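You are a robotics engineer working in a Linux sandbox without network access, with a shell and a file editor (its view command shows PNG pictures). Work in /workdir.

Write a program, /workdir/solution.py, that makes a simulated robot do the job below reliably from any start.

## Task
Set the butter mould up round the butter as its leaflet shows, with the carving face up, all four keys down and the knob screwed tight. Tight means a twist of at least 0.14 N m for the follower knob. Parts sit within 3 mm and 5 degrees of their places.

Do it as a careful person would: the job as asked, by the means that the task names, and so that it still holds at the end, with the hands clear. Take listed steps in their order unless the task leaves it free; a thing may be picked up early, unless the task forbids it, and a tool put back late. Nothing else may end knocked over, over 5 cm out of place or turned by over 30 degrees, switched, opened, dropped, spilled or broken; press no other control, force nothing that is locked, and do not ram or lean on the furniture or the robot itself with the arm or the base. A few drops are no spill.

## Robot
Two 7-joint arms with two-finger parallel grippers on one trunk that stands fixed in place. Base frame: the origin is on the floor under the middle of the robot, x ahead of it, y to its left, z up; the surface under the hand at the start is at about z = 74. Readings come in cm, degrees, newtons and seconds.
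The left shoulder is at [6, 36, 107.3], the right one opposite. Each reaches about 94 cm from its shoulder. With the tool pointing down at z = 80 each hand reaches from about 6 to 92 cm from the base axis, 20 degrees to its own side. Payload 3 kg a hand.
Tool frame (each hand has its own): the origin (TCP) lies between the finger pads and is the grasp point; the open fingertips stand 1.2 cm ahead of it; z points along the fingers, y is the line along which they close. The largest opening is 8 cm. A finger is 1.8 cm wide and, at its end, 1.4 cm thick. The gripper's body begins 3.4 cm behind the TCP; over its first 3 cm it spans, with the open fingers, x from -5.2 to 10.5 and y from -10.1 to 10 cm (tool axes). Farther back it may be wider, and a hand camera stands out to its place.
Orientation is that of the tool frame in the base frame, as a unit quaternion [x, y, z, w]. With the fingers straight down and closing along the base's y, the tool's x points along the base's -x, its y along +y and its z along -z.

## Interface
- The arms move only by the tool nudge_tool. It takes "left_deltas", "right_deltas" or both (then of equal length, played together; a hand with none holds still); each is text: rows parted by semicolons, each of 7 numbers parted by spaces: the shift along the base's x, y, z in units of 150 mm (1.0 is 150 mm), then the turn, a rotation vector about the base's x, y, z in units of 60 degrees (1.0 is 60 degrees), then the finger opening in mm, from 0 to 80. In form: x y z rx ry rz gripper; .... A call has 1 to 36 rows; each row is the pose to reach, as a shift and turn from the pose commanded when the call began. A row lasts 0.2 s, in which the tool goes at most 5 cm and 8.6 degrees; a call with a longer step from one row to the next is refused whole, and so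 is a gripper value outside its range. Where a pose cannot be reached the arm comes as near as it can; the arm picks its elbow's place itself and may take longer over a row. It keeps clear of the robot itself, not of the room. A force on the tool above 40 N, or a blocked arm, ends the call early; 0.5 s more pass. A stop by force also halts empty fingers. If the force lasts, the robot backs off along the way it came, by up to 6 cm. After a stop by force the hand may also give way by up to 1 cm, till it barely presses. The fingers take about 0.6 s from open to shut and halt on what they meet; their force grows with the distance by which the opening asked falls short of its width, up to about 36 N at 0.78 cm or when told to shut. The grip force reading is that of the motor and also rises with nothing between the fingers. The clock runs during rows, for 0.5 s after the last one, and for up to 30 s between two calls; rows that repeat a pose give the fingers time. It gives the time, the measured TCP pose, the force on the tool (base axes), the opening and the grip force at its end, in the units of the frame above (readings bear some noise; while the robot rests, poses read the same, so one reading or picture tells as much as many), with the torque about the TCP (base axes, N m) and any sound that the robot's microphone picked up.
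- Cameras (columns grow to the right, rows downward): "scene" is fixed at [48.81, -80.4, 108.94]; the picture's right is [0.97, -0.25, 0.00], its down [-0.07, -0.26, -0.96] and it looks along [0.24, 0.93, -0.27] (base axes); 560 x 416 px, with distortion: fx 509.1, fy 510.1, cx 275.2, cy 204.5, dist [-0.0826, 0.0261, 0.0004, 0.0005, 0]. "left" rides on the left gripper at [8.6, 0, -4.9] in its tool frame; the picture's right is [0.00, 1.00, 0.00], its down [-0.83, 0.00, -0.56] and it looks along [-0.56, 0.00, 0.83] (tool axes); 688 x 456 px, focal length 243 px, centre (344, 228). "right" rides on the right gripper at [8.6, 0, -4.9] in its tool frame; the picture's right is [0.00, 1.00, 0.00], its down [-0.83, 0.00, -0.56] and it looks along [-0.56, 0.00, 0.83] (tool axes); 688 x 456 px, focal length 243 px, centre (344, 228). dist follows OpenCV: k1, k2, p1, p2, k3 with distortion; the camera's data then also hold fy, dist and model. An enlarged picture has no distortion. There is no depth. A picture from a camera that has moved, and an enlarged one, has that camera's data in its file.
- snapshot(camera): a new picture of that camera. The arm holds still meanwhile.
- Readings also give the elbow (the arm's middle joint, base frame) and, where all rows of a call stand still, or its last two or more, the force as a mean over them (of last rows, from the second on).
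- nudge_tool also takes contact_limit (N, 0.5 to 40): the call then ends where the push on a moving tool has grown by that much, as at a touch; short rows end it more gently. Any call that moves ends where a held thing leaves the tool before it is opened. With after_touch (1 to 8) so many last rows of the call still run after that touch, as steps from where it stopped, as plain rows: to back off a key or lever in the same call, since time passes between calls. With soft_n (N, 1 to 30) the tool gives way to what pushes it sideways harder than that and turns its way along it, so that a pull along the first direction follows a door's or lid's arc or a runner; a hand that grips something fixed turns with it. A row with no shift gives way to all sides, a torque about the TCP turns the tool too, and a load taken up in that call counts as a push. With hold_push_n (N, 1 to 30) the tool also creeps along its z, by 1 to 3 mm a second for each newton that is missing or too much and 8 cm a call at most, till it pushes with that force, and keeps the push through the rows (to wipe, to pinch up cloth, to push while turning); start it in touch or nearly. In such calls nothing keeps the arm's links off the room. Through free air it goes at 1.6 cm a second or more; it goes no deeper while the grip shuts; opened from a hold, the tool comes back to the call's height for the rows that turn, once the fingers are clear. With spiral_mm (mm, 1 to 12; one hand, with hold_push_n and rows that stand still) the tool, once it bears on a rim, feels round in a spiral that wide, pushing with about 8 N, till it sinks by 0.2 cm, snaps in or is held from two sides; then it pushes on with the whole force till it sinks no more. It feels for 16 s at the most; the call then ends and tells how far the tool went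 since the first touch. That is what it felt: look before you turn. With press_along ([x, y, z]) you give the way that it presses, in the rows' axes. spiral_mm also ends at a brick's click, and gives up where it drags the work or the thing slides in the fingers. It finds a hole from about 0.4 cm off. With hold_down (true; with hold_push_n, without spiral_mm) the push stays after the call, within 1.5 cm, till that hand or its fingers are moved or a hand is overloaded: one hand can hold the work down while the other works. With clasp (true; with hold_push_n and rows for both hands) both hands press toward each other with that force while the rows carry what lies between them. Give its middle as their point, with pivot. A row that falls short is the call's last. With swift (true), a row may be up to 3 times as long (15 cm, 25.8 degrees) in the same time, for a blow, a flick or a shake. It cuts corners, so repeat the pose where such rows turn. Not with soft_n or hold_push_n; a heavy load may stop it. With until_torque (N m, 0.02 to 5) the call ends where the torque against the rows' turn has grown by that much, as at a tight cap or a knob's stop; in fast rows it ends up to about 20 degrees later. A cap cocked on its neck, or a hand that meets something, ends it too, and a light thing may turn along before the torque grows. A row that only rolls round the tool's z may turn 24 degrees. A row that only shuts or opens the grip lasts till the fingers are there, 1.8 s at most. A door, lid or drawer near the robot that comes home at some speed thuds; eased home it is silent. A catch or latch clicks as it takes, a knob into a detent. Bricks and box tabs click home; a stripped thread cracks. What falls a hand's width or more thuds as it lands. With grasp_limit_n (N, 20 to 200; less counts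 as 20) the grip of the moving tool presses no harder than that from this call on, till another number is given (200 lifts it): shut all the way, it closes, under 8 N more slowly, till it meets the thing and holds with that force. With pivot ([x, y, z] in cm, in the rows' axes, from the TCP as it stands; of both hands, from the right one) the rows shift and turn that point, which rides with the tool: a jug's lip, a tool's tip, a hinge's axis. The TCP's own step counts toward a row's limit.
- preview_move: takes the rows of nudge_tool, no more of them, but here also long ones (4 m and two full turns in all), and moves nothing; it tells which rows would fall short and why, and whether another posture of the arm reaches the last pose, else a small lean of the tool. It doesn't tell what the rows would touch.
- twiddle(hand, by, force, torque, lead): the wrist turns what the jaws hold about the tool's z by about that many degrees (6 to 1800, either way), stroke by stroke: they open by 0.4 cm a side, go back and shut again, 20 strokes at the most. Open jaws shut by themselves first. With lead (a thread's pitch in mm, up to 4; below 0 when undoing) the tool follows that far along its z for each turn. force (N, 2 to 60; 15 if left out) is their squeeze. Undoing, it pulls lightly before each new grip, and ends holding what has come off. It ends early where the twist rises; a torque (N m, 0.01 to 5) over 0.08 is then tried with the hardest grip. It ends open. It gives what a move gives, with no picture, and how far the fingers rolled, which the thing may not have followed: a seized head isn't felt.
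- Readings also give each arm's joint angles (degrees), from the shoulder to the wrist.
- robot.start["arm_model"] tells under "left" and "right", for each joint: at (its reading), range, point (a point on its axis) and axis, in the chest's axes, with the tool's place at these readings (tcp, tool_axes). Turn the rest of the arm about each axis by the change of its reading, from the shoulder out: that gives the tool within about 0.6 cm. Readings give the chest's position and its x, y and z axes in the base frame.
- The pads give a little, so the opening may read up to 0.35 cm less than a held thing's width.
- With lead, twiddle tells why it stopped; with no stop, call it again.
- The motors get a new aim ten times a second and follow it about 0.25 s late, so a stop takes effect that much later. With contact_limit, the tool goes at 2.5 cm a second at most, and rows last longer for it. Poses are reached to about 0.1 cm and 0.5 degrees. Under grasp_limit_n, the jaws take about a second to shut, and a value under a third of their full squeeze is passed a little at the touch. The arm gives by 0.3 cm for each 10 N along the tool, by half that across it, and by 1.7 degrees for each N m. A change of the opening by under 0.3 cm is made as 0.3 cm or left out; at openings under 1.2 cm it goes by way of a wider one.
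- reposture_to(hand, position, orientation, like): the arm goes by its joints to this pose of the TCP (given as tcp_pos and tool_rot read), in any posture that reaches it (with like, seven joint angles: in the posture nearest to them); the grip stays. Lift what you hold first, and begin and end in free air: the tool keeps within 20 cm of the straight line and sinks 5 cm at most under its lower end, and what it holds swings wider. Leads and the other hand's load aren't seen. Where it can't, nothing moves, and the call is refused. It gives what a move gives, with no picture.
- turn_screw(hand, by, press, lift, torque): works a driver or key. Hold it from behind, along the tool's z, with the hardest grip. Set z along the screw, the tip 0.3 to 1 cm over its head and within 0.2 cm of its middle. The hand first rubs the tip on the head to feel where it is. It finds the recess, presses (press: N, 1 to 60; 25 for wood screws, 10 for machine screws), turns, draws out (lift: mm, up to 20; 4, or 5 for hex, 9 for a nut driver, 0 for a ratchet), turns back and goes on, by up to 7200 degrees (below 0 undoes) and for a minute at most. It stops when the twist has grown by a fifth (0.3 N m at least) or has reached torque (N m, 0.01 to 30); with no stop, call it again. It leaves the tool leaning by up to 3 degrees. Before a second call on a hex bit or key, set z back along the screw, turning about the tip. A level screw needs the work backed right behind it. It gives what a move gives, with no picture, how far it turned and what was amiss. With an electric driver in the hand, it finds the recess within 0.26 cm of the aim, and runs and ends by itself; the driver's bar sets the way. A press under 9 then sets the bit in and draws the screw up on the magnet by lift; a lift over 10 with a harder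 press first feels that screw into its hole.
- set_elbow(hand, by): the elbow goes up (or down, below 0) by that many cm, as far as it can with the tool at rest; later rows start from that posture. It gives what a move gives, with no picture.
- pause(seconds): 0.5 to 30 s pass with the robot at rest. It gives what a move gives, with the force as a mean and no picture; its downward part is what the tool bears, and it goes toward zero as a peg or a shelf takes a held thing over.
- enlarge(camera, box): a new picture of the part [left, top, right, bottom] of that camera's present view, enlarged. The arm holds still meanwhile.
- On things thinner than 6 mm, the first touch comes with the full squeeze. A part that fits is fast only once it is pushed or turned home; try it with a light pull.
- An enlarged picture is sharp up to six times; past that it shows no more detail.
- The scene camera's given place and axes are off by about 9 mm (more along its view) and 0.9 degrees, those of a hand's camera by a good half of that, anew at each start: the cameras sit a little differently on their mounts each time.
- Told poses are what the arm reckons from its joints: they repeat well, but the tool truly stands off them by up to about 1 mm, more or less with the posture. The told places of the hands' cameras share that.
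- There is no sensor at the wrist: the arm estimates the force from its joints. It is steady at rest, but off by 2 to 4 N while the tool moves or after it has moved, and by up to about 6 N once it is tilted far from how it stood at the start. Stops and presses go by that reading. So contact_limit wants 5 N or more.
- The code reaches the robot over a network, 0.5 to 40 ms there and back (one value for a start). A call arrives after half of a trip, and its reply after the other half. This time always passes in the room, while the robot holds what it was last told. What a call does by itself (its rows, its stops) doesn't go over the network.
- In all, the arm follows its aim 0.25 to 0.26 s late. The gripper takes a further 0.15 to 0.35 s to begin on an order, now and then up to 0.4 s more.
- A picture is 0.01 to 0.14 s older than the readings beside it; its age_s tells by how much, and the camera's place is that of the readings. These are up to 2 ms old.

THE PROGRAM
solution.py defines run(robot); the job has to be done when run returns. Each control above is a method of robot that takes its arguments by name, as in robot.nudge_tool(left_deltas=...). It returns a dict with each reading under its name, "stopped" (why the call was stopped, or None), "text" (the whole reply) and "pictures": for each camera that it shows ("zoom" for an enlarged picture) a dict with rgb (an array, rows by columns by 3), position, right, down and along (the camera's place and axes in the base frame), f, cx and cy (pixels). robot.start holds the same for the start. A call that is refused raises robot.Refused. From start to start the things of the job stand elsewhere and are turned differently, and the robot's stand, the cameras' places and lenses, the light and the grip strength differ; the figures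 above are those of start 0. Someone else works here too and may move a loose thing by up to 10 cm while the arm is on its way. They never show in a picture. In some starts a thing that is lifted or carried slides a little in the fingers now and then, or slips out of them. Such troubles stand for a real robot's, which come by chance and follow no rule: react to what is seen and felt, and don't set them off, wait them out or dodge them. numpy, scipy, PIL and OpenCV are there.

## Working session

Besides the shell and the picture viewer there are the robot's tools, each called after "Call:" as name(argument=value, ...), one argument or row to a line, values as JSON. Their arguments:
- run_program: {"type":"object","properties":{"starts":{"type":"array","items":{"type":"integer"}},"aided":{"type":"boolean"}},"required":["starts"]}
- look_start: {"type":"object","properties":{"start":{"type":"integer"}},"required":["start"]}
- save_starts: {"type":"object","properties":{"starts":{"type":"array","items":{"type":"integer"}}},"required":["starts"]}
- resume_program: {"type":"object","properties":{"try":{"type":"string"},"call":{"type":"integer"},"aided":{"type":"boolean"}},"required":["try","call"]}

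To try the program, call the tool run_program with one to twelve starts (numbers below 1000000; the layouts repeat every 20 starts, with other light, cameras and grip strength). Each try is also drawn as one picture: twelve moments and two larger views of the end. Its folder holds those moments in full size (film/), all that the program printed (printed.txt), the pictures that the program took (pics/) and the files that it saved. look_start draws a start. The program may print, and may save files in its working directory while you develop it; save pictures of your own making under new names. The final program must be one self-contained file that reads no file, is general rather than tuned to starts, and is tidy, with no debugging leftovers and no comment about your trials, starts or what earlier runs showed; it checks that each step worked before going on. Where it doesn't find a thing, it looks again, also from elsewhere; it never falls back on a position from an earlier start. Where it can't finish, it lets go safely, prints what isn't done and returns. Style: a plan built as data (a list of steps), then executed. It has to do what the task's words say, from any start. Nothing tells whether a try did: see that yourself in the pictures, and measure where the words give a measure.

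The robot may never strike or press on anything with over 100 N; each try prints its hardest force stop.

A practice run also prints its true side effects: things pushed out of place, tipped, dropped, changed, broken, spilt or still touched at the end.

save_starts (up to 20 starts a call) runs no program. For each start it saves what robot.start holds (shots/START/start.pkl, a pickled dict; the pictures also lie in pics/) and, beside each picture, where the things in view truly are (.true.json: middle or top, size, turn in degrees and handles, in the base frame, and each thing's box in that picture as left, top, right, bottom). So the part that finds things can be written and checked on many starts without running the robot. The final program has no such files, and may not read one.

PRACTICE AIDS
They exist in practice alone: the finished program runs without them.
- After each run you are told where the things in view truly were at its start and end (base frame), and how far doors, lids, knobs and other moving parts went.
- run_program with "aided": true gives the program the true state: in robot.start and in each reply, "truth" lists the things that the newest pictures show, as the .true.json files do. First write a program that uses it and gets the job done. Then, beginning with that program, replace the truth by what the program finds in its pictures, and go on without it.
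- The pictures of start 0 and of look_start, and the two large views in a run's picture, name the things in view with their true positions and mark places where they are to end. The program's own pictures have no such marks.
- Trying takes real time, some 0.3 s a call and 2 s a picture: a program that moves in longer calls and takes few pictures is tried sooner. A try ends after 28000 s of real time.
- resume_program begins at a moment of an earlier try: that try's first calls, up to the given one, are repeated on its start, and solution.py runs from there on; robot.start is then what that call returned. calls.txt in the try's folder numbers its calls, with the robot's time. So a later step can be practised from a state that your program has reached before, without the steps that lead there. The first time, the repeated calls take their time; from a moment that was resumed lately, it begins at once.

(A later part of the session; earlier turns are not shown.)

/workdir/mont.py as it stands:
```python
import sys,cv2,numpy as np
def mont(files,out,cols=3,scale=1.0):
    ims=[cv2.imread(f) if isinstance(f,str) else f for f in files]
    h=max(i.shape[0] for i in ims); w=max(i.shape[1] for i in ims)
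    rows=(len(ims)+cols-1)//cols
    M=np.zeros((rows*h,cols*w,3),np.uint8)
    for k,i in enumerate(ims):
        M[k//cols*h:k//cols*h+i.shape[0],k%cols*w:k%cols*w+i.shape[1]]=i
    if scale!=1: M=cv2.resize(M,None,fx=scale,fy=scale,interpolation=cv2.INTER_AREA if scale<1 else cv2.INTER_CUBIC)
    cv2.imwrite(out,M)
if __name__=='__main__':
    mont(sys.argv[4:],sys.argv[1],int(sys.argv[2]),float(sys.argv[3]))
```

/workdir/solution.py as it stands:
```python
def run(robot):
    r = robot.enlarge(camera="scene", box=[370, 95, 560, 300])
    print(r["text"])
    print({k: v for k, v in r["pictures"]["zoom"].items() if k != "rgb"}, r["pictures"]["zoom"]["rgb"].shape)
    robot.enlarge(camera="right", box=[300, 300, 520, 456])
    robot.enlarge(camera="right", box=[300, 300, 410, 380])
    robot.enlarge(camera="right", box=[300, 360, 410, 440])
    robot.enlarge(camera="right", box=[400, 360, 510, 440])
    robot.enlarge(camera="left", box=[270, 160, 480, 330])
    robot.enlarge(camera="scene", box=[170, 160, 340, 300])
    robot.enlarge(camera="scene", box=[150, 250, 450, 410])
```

View /workdir/v/a.png

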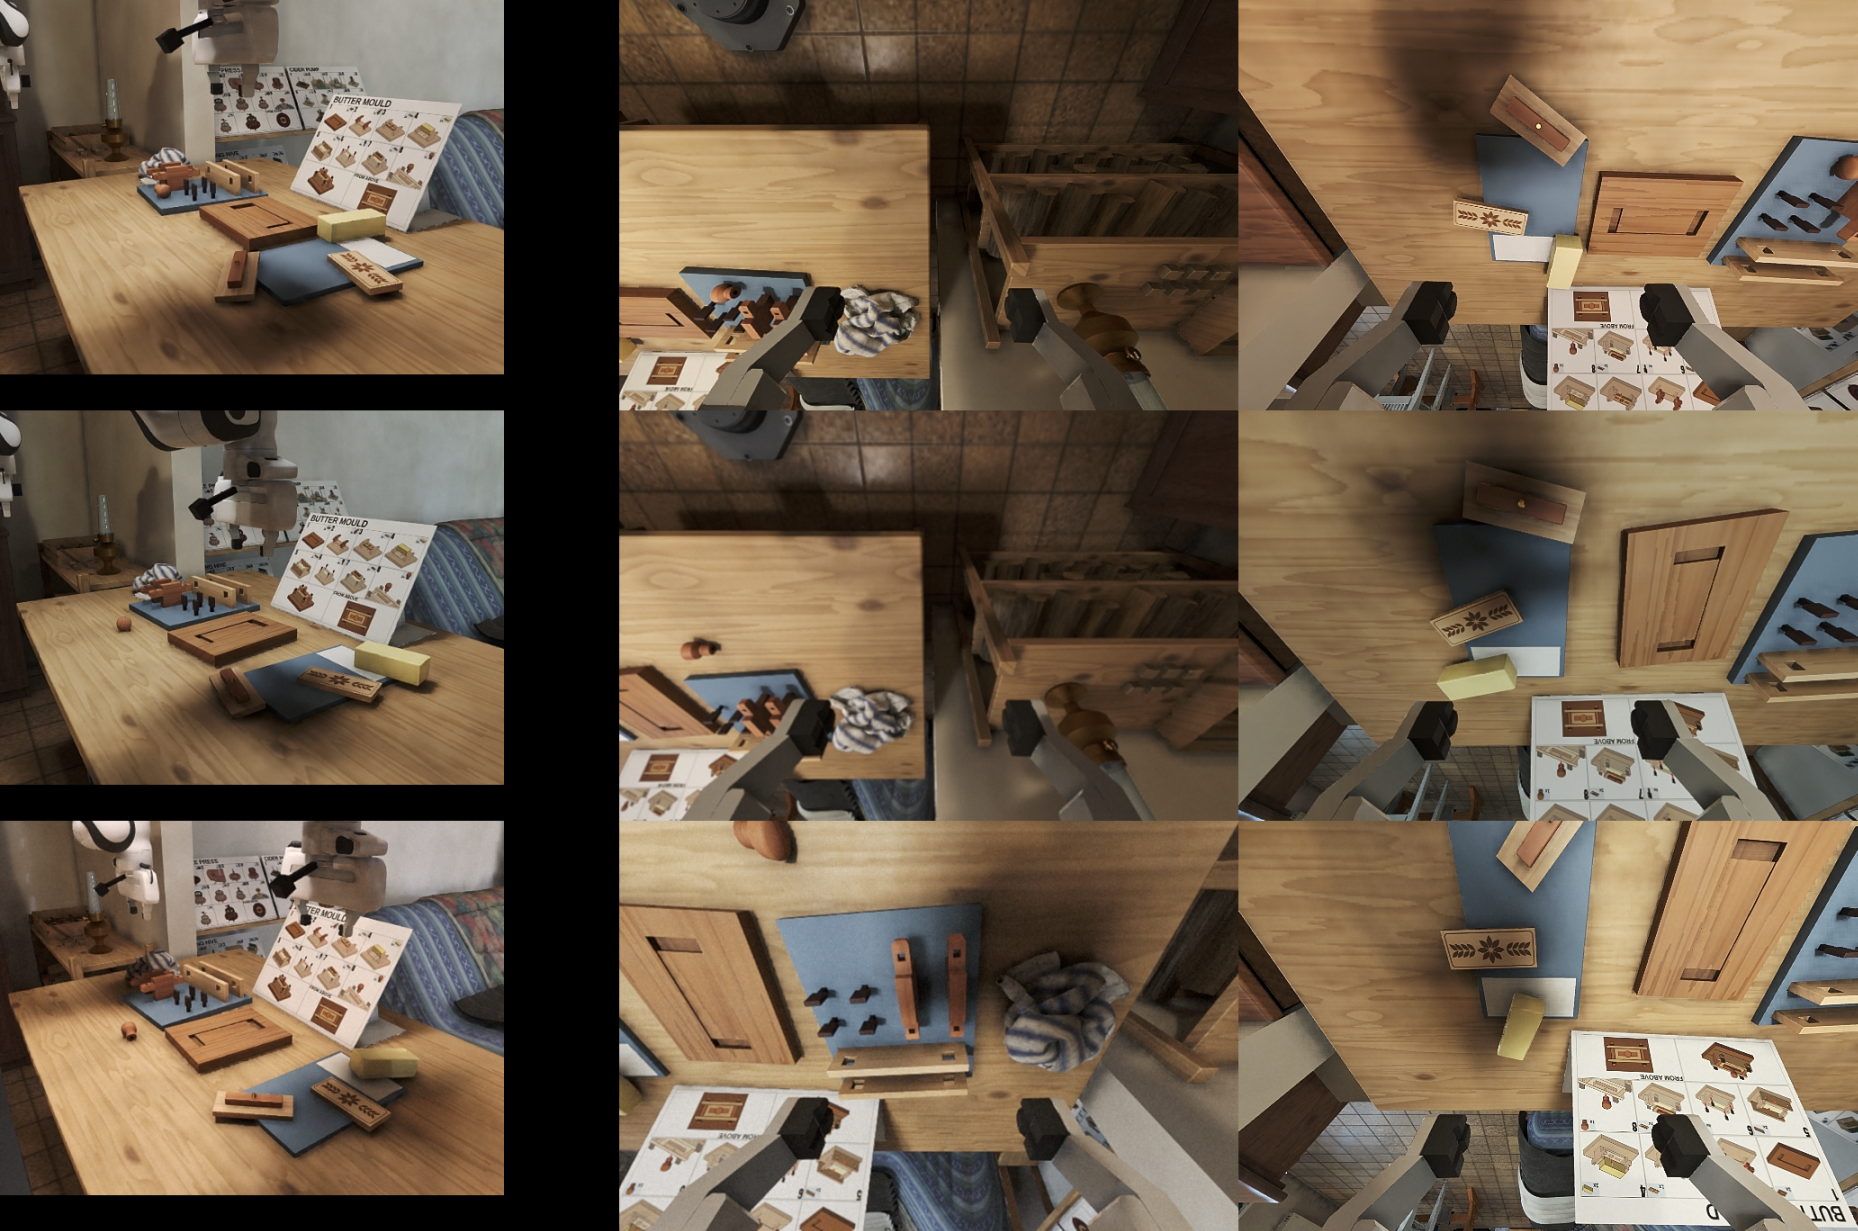

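Call:
run_program(
  starts=[0],
  aided=true,
)

```text
start 0: the program ran to its end; ended at 0 s after 8 calls; force stops 0; side effects: none; picture: runs/003_start0/film.png
truly, at the start (base frame, cm): mould sole middle [74.6, -0.9, 75.4], turned -90.0 degrees; mould end middle [65.7, 34.4, 78.5], turned -91.0 degrees; mould side middle [77.6, 25.3, 78.0], turned -91.0 degrees; mould end middle [65.6, 28.4, 78.5], turned -91.0 degrees; mould side middle [83.1, 25.2, 78.0], turned -91.0 degrees; mould key middle [71.1, 21.8, 77.2], turned -91.0 degrees; mould key middle [71.0, 15.8, 77.2], turned -91.0 degrees; mould key middle [66.1, 21.9, 77.2], turned -91.0 degrees; mould key middle [66.0, 15.9, 77.2], turned -91.0 degrees; carved print plate middle [71.3, -25.4, 75.8], turned -89.0 degrees; butter block middle [79.2, -21.8, 77.4], turned -93.0 degrees; mould follower middle [56.5, -28.2, 76.8], turned -39.0 degrees; follower knob middle [60.2, 16.2, 77.6], turned 74.0 degrees; mould rack middle [71.1, 25.3, 74.9], turned -91.0 degrees; mould parts board middle [71.3, -25.4, 74.6], turned -89.0 degrees
truly, at the end (base frame, cm): mould sole middle [74.6, -0.9, 75.4], turned -90.0 degrees; mould end middle [65.7, 34.4, 78.5], turned -91.0 degrees; mould side middle [77.6, 25.3, 78.0], turned -91.0 degrees; mould end middle [65.6, 28.4, 78.5], turned -91.0 degrees; mould side middle [83.1, 25.2, 78.0], turned -91.0 degrees; mould key middle [71.1, 21.8, 77.2], turned -91.0 degrees; mould key middle [71.0, 15.8, 77.2], turned -91.0 degrees; mould key middle [66.1, 21.9, 77.2], turned -91.0 degrees; mould key middle [66.0, 15.9, 77.2], turned -91.0 degrees; carved print plate middle [71.3, -25.4, 75.8], turned -89.0 degrees; butter block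 middle [79.2, -21.8, 77.4], turned -93.0 degrees; mould follower middle [56.5, -28.2, 76.8], turned -39.0 degrees; follower knob middle [60.2, 16.2, 77.6], turned 74.0 degrees; mould rack middle [71.1, 25.3, 74.9], turned -91.0 degrees; mould parts board middle [71.3, -25.4, 74.6], turned -89.0 degrees
1.97 times; it has an f, cx and cy of its own
{'position': array([ 48.81, -80.4 , 108.94]), 'right': array([ 0.9685, -0.2492,  0.    ]), 'down': array([-0.0667, -0.2591, -0.9636]), 'along': array([ 0.2401,  0.9332, -0.2675]), 'f': 1002.0, 'cx': -26.0, 'cy': 221.1, 'age_s': 0.096} (414, 560, 3)
```

```bash
cd /workdir; ls -R runs/003_start0; cat runs/003_start0/calls.txt; python3 mont.py v/a.png 2 1.4 runs/003_start0/pics/00[1-4]*zoom*.png
```

```text
runs/003_start0:
calls.txt
film
film.png
pics
printed.txt
solution.py

runs/003_start0/film:
00_0s.png
01_0s.png
02_0s.png
03_0s.png
04_0s.png
05_0s.png
06_0s.png
07_0s.png
08_0s.png
09_0s.png
10_0s.png
11_0s.png

runs/003_start0/pics:
000_left.json
000_left.png
000_right.json
000_right.png
000_scene.json
000_scene.png
001_zoom.json
001_zoom.png
002_zoom.json
002_zoom.png
003_zoom.json
003_zoom.png
004_zoom.json
004_zoom.png
005_zoom.json
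005_zoom.png
006_zoom.json
006_zoom.png
007_zoom.json
007_zoom.png
008_zoom.json
008_zoom.png
1 0.1 s enlarge
2 0.1 s enlarge
3 0.2 s enlarge
4 0.2 s enlarge
5 0.3 s enlarge
6 0.4 s enlarge
7 0.4 s enlarge
8 0.5 s enlarge
```

View /workdir/v/a.png

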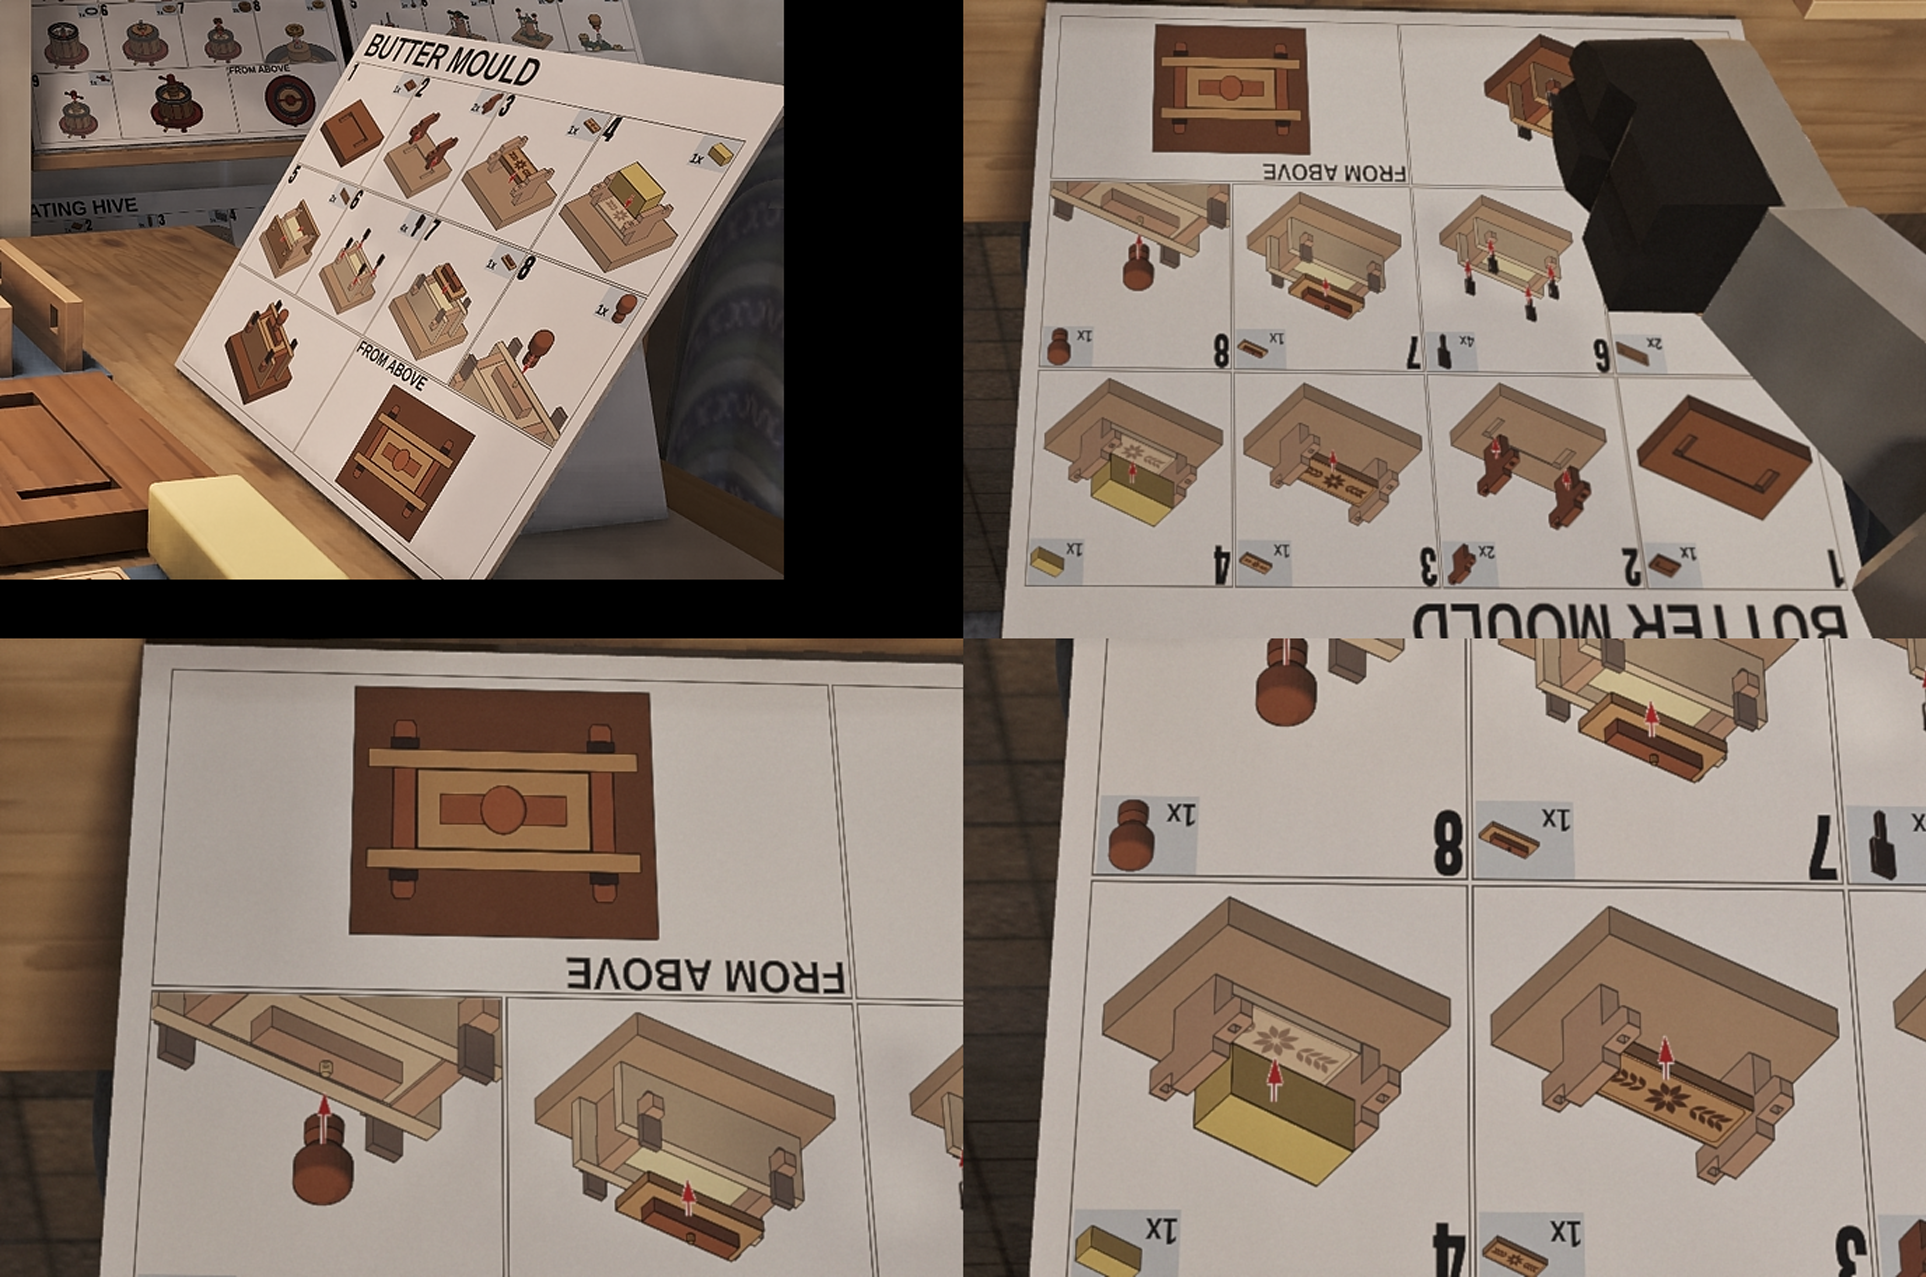

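```bash
cd /workdir; python3 mont.py v/a.png 2 1.4 runs/003_start0/pics/00[5-8]*zoom*.png; cat runs/003_start0/pics/006_zoom.json
```

```text
{"position": [44.09, 21.89, 108.12], "right": [-0.0018, 1.0, 0.0012], "down": [0.8269, 0.0009, 0.5623], "along": [0.5623, 0.002, -0.8269], "f": 652.1, "cx": 260.8, "cy": 182.4, "age_s": 0.03}
```

View /workdir/v/a.png

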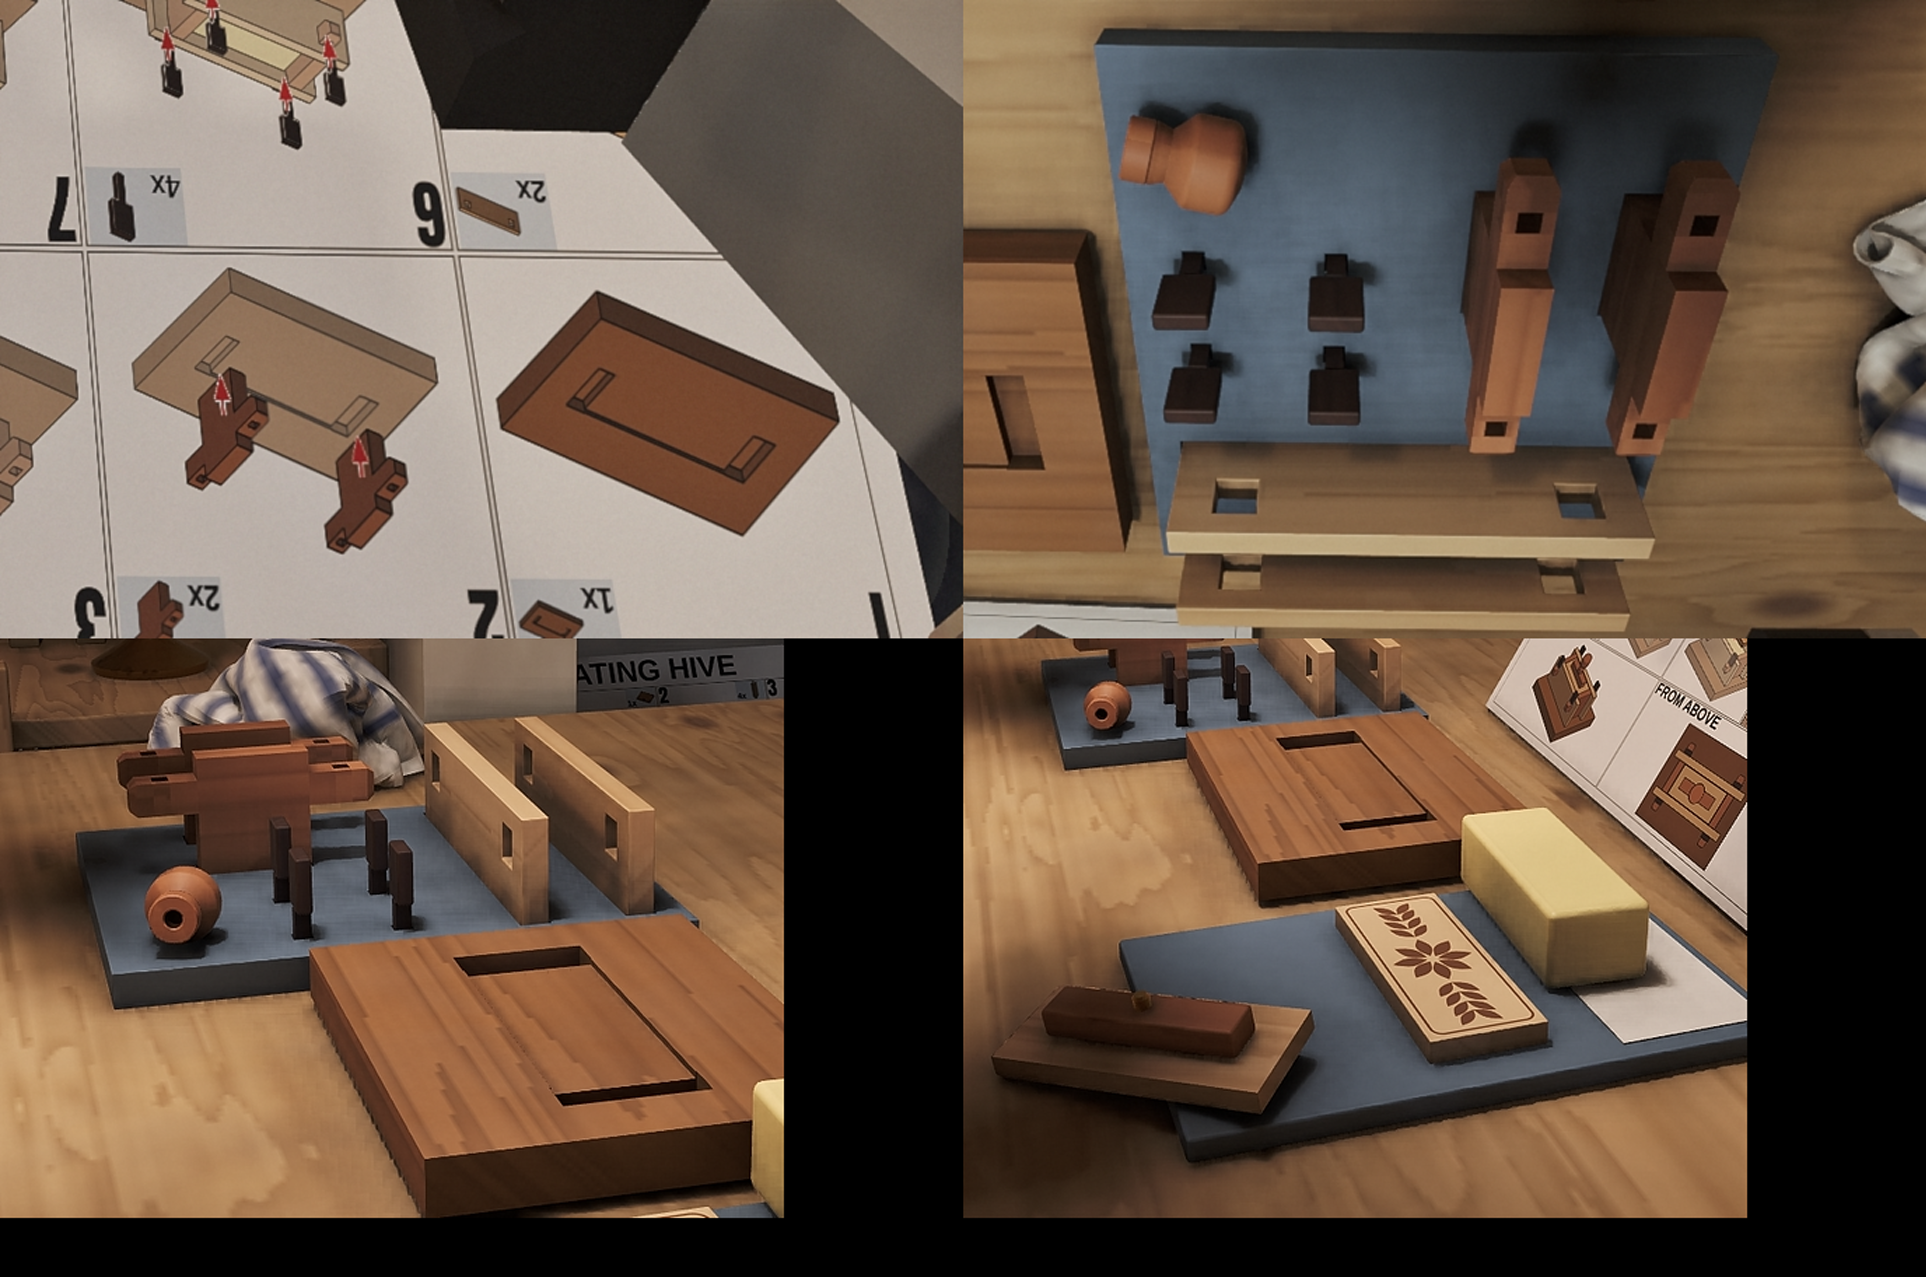

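```bash
cd /workdir; mkdir -p dev; cat > dev/base.py <<'E'
import numpy as np, pickle, time
from scipy.spatial.transform import Rotation as Rot
DOWN = np.diag([-1.0, 1.0, -1.0])
def Rz(a): return Rot.from_euler('z', a, degrees=True).as_matrix()
def Ry(a): return Rot.from_euler('y', a, degrees=True).as_matrix()
def Rx(a): return Rot.from_euler('x', a, degrees=True).as_matrix()
def tool(yaw=0, pitch=0, roll=0):
    # pitch>0: the fingers lean towards the camera's far side (camera rises for pitch<0)
    return Rz(yaw) @ Ry(-pitch) @ Rx(roll) @ DOWN
class Dev:
    def __init__(s, robot):
        s.r = robot; s.last = robot.start; s.grip = {h: robot.start[h + '_finger_gap'] * 10 for h in ('left', 'right')}; s.log = []
        s.truth = robot.start.get('truth')
    def pose(s, h):
        return np.array(s.last[h + '_tcp_pos'], float), Rot.from_quat(s.last[h + '_tool_rot']).as_matrix()
    def keep(s, r):
        if 'left_tcp_pos' in r: s.last = r
        if r.get('truth'): s.truth = r['truth']
        return r
    def go(s, h, p=None, R=None, g=None, step=4.0, astep=7.5, hold=0, say=True, **kw):
        p0, R0 = s.pose(h)
        p = p0 if p is None else np.array(p, float); R = R0 if R is None else R
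        if g is not None: s.grip[h] = g
        d = p - p0; w = np.degrees(Rot.from_matrix(R @ R0.T).as_rotvec())
        n = max(1, int(np.ceil(max(np.linalg.norm(d) / step, np.linalg.norm(w) / astep))))
        n = min(n, 36 - hold)
        rows = [np.r_[d * k / n / 15, w * k / n / 60, min(80, s.grip[h])] for k in list(range(1, n + 1)) + [n] * hold]
        r = s.keep(s.r.nudge_tool(**{h + '_deltas': '; '.join(' '.join('%.5f' % v for v in q) for q in rows)}, **kw))
        p1, R1 = s.pose(h)
        if say: print(h, 't', r['t'], 'at', p1, 'err', (p1 - p).round(2), np.degrees(Rot.from_matrix(R1 @ R.T).as_rotvec()).round(2), 'F', r[h + '_ft_force'], 'T', r[h + '_wrist_torque'], 'gap', r[h + '_finger_gap'], r[h + '_grip_force'], 'stop', r['stopped'], 'pics', list(r.get('pictures', {})), [l for l in r['text'].split('\n') if not l.startswith(('left_', 'right_', 't:', 'chest'))])
        return r
    def snap(s, c, box=None, tag=''):
        r = s.r.snapshot(camera=c) if box is None else s.r.enlarge(camera=c, box=box)
        s.keep(r)
        pic = list(r['pictures'].values())[0]
        s.log.append(dict(cam=c, tag=tag, pic=pic, poses={h: s.pose(h) for h in ('left', 'right')}, gaps={h: s.last[h + '_finger_gap'] for h in ('left', 'right')}, truth=r.get('truth')))
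        return r
    def save(s): pickle.dump(s.log, open('log.pkl', 'wb'))
    def things(s, name):
        t = s.truth
        if isinstance(t, dict): t = t['things']
        return [x for x in t if x['name'] == name]
E
cat > dev/e1.py <<'E'
def run(robot):
    d = Dev(robot)
    print(type(robot.start['truth']), str(robot.start['truth'])[:600])
    r = d.go('right', [55, -30, 110], tool(0))
    print(r['text']); print(r.keys())
    def view(h, tgt, yaw, dist, pitch=0, tag=''):
        R = tool(yaw, pitch)
        cam = np.array([8.6, 0, -4.9]); al = np.array([-0.40, 0, 0.917])
        p = np.array(tgt) - R @ (cam + al * dist)
        d.go(h, p, R)
        r = d.snap(h, None, tag)
        r = d.snap(h, [172, 60, 516, 288], tag + 'z')
        return r
    r = view('left', [74.6, -0.9, 76.8], 0, 24, 0, 'sole')
    print(r['text'], r.keys())
    view('left', [74.6, -0.9, 76.8], -45, 22, 0, 'sole')
    view('left', [74.6, -0.9, 76.8], -90, 22, 0, 'sole')
    view('left', [74.6, -0.9, 76.8], -90, 25, 20, 'sole')
    view('left', [66, 30, 80], -90, 21, 0, 'end')
    view('left', [66, 30, 80], -45, 21, 0, 'end')
    view('left', [66, 30, 80], 0, 21, 0, 'end')
    view('left', [66, 28, 80], 60, 24, 20, 'end')
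    view('left', [66, 18, 78], 60, 20, 10, 'key')
    view('left', [66, 18, 78], 0, 20, 20, 'key')
    view('left', [77, 25, 78], 0, 24, 20, 'side')
    d.go('left', [50, 30, 105], tool(0))
    view('right', [56.5, -28.2, 77], 0, 18, 0, 'fol')
    view('right', [56.5, -28.2, 77], 50, 18, 20, 'fol')
    view('right', [56.5, -28.2, 77], -40, 18, 10, 'fol')
    view('right', [74, -24, 77], 0, 22, 0, 'plate')
    view('right', [74, -24, 77], 60, 22, 10, 'plate')
    d.save()
E
cat dev/base.py dev/e1.py > solution.py
```

```text
(no output)
```

Call:
run_program(
  starts=[0],
  aided=true,
)

```text
start 0: the program ran to its end; ended at 36 s after 50 calls; force stops 0; side effects: none; picture: runs/004_start0/film.png
truly, at the start (base frame, cm): mould sole middle [74.6, -0.9, 75.4], turned -90.0 degrees; mould end middle [65.7, 34.4, 78.5], turned -91.0 degrees; mould side middle [77.6, 25.3, 78.0], turned -91.0 degrees; mould end middle [65.6, 28.4, 78.5], turned -91.0 degrees; mould side middle [83.1, 25.2, 78.0], turned -91.0 degrees; mould key middle [71.1, 21.8, 77.2], turned -91.0 degrees; mould key middle [71.0, 15.8, 77.2], turned -91.0 degrees; mould key middle [66.1, 21.9, 77.2], turned -91.0 degrees; mould key middle [66.0, 15.9, 77.2], turned -91.0 degrees; carved print plate middle [71.3, -25.4, 75.8], turned -89.0 degrees; butter block middle [79.2, -21.8, 77.4], turned -93.0 degrees; mould follower middle [56.5, -28.2, 76.8], turned -39.0 degrees; follower knob middle [60.2, 16.2, 77.6], turned 74.0 degrees; mould rack middle [71.1, 25.3, 74.9], turned -91.0 degrees; mould parts board middle [71.3, -25.4, 74.6], turned -89.0 degrees
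truly, at the end (base frame, cm): mould sole middle [74.6, -0.9, 75.4], turned -90.0 degrees; mould end middle [65.7, 34.4, 78.5], turned -91.0 degrees; mould side middle [77.6, 25.3, 78.0], turned -91.0 degrees; mould end middle [65.6, 28.4, 78.5], turned -91.0 degrees; mould side middle [83.1, 25.2, 78.0], turned -91.0 degrees; mould key middle [71.1, 21.8, 77.2], turned -91.0 degrees; mould key middle [71.0, 15.8, 77.2], turned -91.0 degrees; mould key middle [66.1, 21.9, 77.2], turned -91.0 degrees; mould key middle [66.0, 15.9, 77.2], turned -91.0 degrees; carved print plate middle [71.3, -25.4, 75.8], turned -89.0 degrees; butter block middle [79.2, -21.8, 77.4], turned -93.0 degrees; mould follower middle [56.5, -28.2, 76.8], turned -39.0 degrees; follower knob middle [60.2, 16.2, 77.6], turned 74.0 degrees; mould parts board middle [71.3, -25.4, 74.6], turned -89.0 degrees; mould leaflet middle [100.8, -4.3, 87.3], turned -93.0 degrees; mould rack middle [71.1, 25.3, 74.9], turned -91.0 degrees
ts allow a turn about the tool's z of: [200.0, -160.0]"]
left t 15.0 at [66.22 30.04 94.29] err [ 0.02  0.04 -0.07] [ 0.    0.23 -0.11] F [-0.1, 0.1, 0.2] T [-0.06, -0.1, -0.04] gap 7.99 0.1 stop None pics [] ["left joints allow a turn about the tool's z of: [250.0, -110.0]"]
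left t 17.5 at [62.57 22.13 95.74] err [-0.03  0.01  0.01] [ 0.09 -0.18  0.19] F [-0.3, 1.2, -2.7] T [-0.02, -0.18, -0.28] gap 7.99 0.0 stop None pics [] ["left joints allow a turn about the tool's z of: [310.0, -20.0]"]
left t 18.6 at [65.17 16.48 91.38] err [ 0.04 -0.01  0.04] [-0.07  0.05 -0.44] F [-0.8, 0.2, -0.9] T [-0.07, -0.13, -0.1] gap 7.99 0.0 stop None pics [] ["left joints allow a turn about the tool's z of: [320.0, -30.0]"]
left t 21.0 at [61.95 17.94 90.82] err [-0.02 -0.06 -0.01] [ 0.09 -0.04  0.13] F [-1.6, 1.0, -2.2] T [0.08, -0.32, -0.11] gap 7.99 0.1 stop None pics [] ["left joints allow a turn about the tool's z of: [280.0, -140.0]"]
left t 22.4 at [70.14 25.08 93.7 ] err [-0.07  0.08 -0.03] [-0.04 -0.04  0.23] F [0.2, 1.7, -2.9] T [-0.24, -0.17, -0.18] gap 7.99 0.1 stop None pics [] ["left joints allow a turn about the tool's z of: [260.0, -150.0]"]
left t 24.2 at [ 50.05  30.02 104.93] err [ 0.05  0.02 -0.07] [-0.46 -0.34 -0.11] F [0.9, 0.3, -2.0] T [0.07, 0.18, -0.02] gap 7.99 0.0 stop None pics [] ["left joints allow a turn about the tool's z of: [220.0, -150.0]"]
right t 26.0 at [ 57.82 -28.25  88.65] err [-0.08 -0.05  0.04] [0.   0.11 0.  ] F [-0.9, 0.1, -0.4] T [-0.08, -0.23, 0.05] gap 7.99 0.1 stop None pics [] ["right joints allow a turn about the tool's z of: [120.0, -260.0]"]
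right t 28.3 at [ 54.78 -30.24  88.38] err [-0.01 -0.01 -0.  ] [ 0.18 -0.53  0.11] F [1.2, 1.1, -0.4] T [0.04, -0.02, 0.05] gap 7.99 0.1 stop None pics [] ["right joints allow a turn about the tool's z of: [200.0, -130.0]"]
right t 31.5 at [ 56.03 -27.69  88.61] err [ 0.02  0.1  -0.06] [ 0.5   0.05 -0.22] F [1.0, -0.5, -0.9] T [0.03, -0.19, 0.04] gap 7.99 0.0 stop None pics [] ["right joints allow a turn about the tool's z of: [60.0, -280.0]"]
right t 33.4 at [ 73.82 -24.1   92.28] err [ 0.02 -0.1   0.01] [0.11 0.11 0.23] F [-0.5, 0.1, -0.6] T [-0.1, -0.27, 0.09] gap 7.99 0.0 stop None pics [] ["right joints allow a turn about the tool's z of: [130.0, -240.0]"]
right t 35.8 at [ 72.63 -26.45  91.99] err [ 0.05  0.02 -0.02] [ 0.24 -0.06 -0.12] F [-0.2, 1.7, 0.1] T [-0.07, -0.12, 0.14] gap 7.99 0.0 stop None pics [] ["right joints allow a turn about the tool's z of: [190.0, -180.0]"]
```

```bash
cd /workdir; head -c 4500 runs/004_start0/printed.txt; ls runs/004_start0 ; ls runs/004_start0/pics | head -20;  python3 mont.py v/a.png 3 0.93 $(ls runs/004_start0/pics/*zoom.png | head -9)
```

```text
<class 'list'> [{'name': 'mould sole', 'centre': [74.6, -0.9, 75.4], 'size': [24.0, 18.4, 2.8], 'yaw': -90.0, 'tilt': 0, 'foot_top_z': [74.0, 76.8]}, {'name': 'mould end', 'centre': [65.7, 34.4, 78.5], 'size': [1.8, 13.2, 7.4], 'yaw': -91.0, 'tilt': 0, 'foot_top_z': [74.8, 82.2]}, {'name': 'mould side', 'centre': [77.6, 25.3, 78.0], 'size': [21.6, 1.4, 6.4], 'yaw': -91.0, 'tilt': 0, 'foot_top_z': [74.8, 81.2]}, {'name': 'mould end', 'centre': [65.6, 28.4, 78.5], 'size': [1.8, 13.2, 7.4], 'yaw': -91.0, 'tilt': 0, 'foot_top_z': [74.8, 82.2]}, {'name': 'mould side', 'centre': [83.1, 25.2, 78.0], 'size': [21.6, 
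right t 1.4 at [ 55.06 -29.99 110.01] err [0.06 0.01 0.01] [0.23 0.   0.  ] F [-0.1, 1.4, -1.8] T [-0.3, -0.26, -0.05] gap 7.99 0.0 stop None pics [] ["right joints allow a turn about the tool's z of: [110.0, -220.0]"]
t: 1.4
left_tcp_pos: [52.73, 21.83, 103.22]
left_tool_rot: [0.0, 1.0, 0.0, 0.0]
left_ft_force: [0.2, 0.0, -0.6]
left_wrist_torque: [0.01, 0.08, -0.02]
left_finger_gap: 7.99
left_grip_force: 0.1
left_joint angles: [10.0, -7.6, 6.7, 133.3, 1.1, 54.2, 16.1]
left_elbow: [9.73, 34.39, 139.69]
right_tcp_pos: [55.06, -29.99, 110.01]
right_tool_rot: [0.0, 1.0, 0.002, 0.0]
right_ft_force: [-0.1, 1.4, -1.8]
right_wrist_torque: [-0.3, -0.26, -0.05]
right_finger_gap: 7.99
right_grip_force: 0.0
right_joint angles: [9.7, -10.4, -2.7, 126.0, -0.3, 64.4, 7.2]
right_elbow: [8.4, -35.99, 139.88]
right joints allow a turn about the tool's z of: [110.0, -220.0]
chest position: [0.02, 0.03, 107.3]
chest axes: [[1.0, -0.0001, -0.0001], [0.0001, 1.0, -0.0002], [0.0001, 0.0002, 1.0]]
dict_keys(['stopped', 'text', 't', 'left_tcp_pos', 'left_tool_rot', 'left_ft_force', 'left_wrist_torque', 'left_finger_gap', 'left_grip_force', 'left_joint angles', 'left_elbow', 'right_tcp_pos', 'right_tool_rot', 'right_ft_force', 'right_wrist_torque', 'right_finger_gap', 'right_grip_force', 'right_joint angles', 'right_elbow', "right joints allow a turn about the tool's z of", 'chest position', 'chest axes', 'truth', 'pictures'])
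left t 3.7 at [73.58 -0.88 93.92] err [-0.02  0.02  0.01] [0.   0.23 0.11] F [-0.6, 0.9, -1.3] T [-0.1, -0.09, -0.03] gap 7.99 0.1 stop None pics [] ["left joints allow a turn about the tool's z of: [250.0, -90.0]"]
2.00 times; it has an f, cx and cy of its own dict_keys(['stopped', 'text', '2.00 times; it has an f, cx and cy of its own', 'truth', 'pictures'])
left t 5.8 at [74.43 -0.78 92.02] err [-0.03 -0.02 -0.05] [ 0.11 -0.04 -0.03] F [0.5, -0.4, -1.2] T [0.08, 0.18, -0.07] gap 7.99 0.1 stop None pics [] ["left joints allow a turn about the tool's z of: [210.0, -140.0]"]
left t 7.7 at [74.62 -0.68 92.13] err [0.02 0.02 0.06] [-0.24  0.08 -0.16] F [-1.4, 0.9, -1.3] T [-0.05, -0.28, -0.05] gap 7.99 0.0 stop None pics [] ["left joints allow a turn about the tool's z of: [160.0, -190.0]"]
left t 9.1 at [74.61  6.63 93.31] err [0.01 0.05 0.05] [ 0.38 -0.37  0.23] F [-0.4, -0.2, -0.4] T [0.01, 0.04, 0.09] gap 7.99 0.0 stop None pics [] ["left joints allow a turn about the tool's z of: [160.0, -210.0]"]
left t 11.1 at [65.95 29.72 94.36] err [-0.05 -0.08  0.  ] [-0.57  0.41 -0.16] F [-0.2, 0.5, -0.1] T [-0.02, -0.05, -0.12] gap 7.99 0.0 stop None pics [] ["left joints allow a turn about the tool's z of: [160.0, -200.0]"]
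left t 13.2 at [66.18 29.86 94.38] err [0.04 0.   0.02] [0.15 0.06 0.33] F [-0.9, 0.4, -1.3] T [-0.07, -0.32, -0.06] gap 7.99 0.1 stop None pics [] ["left joints allow a turn about the tool's z of: [200.0, -160.0]"]
left t 15.0 at [66.22 30.04 94.29] err [ 0.02  0.04 -0.07] [ 0.    0.23 -0.11] F [-0.1, 0.1, 0.2] T [-0.06, -0.1, -0.04] gap 7.99 0.1 stop None pics [] ["left joints allow a turn about the tool's z of: [250.0, -110.0]"]
left t 17.5 at [62.57 22.13 95.74] err [-0.03  0.01  0.01] [ 0.09 -0.18  0.19] F [-0.3, 1.2, -2.7] T [-0.02, -0.18, -0.28] gap 7.99 0.0 stop None pics [] ["left joints allow a turn about the tool's z of: [310.0, -20.0]"]
left t 18.6 at [65.17 16.48 91.38] err [ 0.04 -0.01  0.04] [-0.07  0.05 -0.44] F [-0.8, 0.2, -0.9] T [-0.07, -0.13, -0.1] gap 7.99 0.0 stop None pics [] ["left joints allow a turn about the tool's z of: [320.0, -30.0]"]
left t 21.0 at [61.95 17.94 90.82] err [-0.02 -0.06 -0.01] [ 0.09 -0.04  0.13] F [-1.6, 1.0, -2.2] T [0.08, -0.32, -0.11] gap 7.99 0.1 stop None pics [] ["left joints allow a turn about the tool's z of: [280.0, -140.0]"]
left t 22.4 at [70.14 25.08 93.7 ] err [-0.07  0.08 -0.03] [-0.04 -0.04  0.23] F [0.2, 1.7, -2.9] T [-0.24, -0.17, -0.18] calls.txt
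film
film.png
log.pkl
pics
printed.txt
solution.py
000_left.json
000_left.png
000_right.json
000_right.png
000_scene.json
000_scene.png
003_left.json
003_left.png
004_zoom.json
004_zoom.png
007_left.json
007_left.png
008_zoom.json
008_zoom.png
010_left.json
010_left.png
011_zoom.json
011_zoom.png
013_left.json
013_left.png
```

View /workdir/v/a.png

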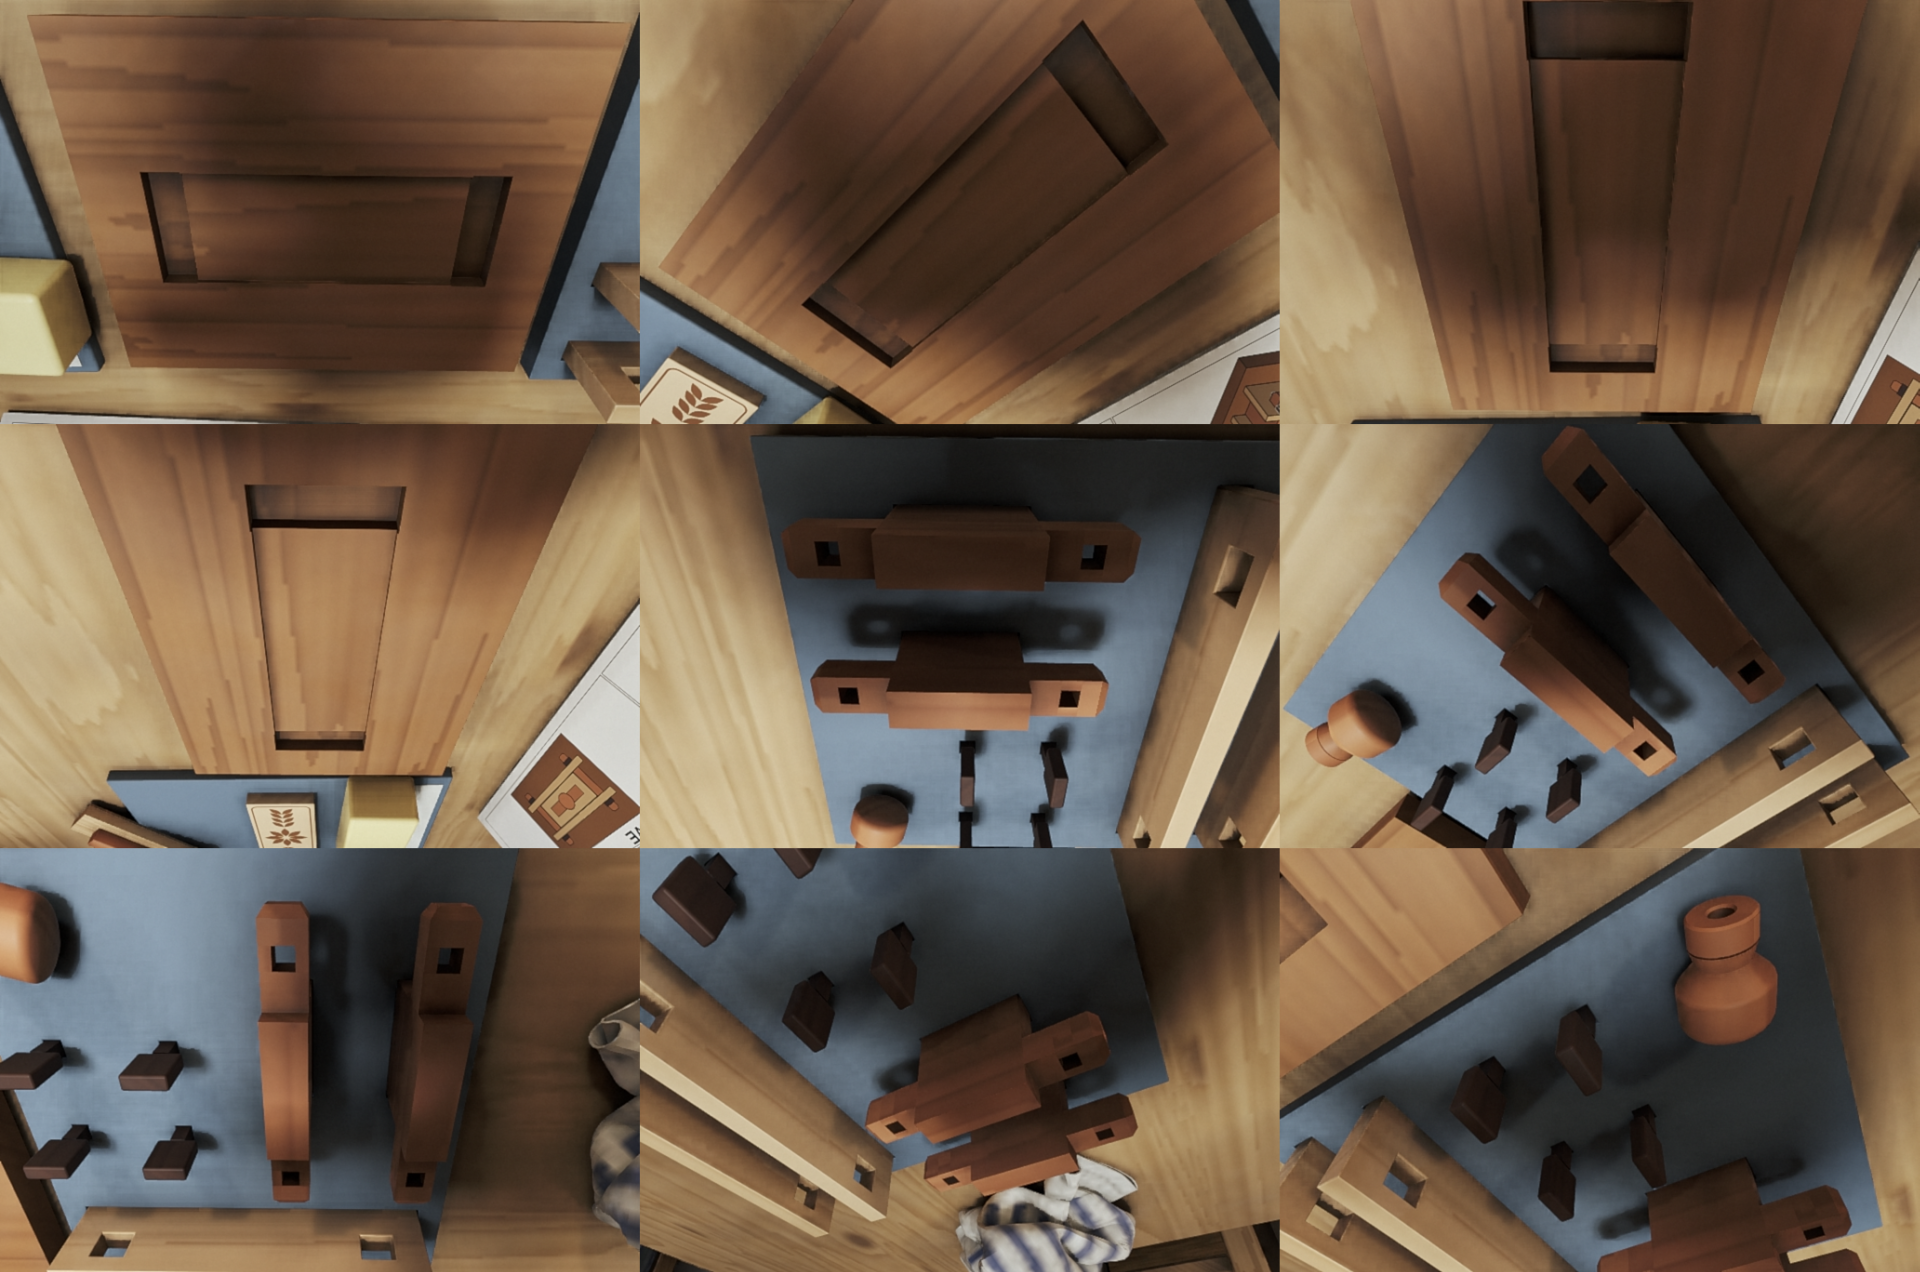

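```bash
cd /workdir; python3 mont.py v/a.png 3 0.93 $(ls runs/004_start0/pics/*zoom.png | tail -7) runs/004_start0/pics/003_left.png runs/004_start0/film/05*
```

```text
(no output)
```

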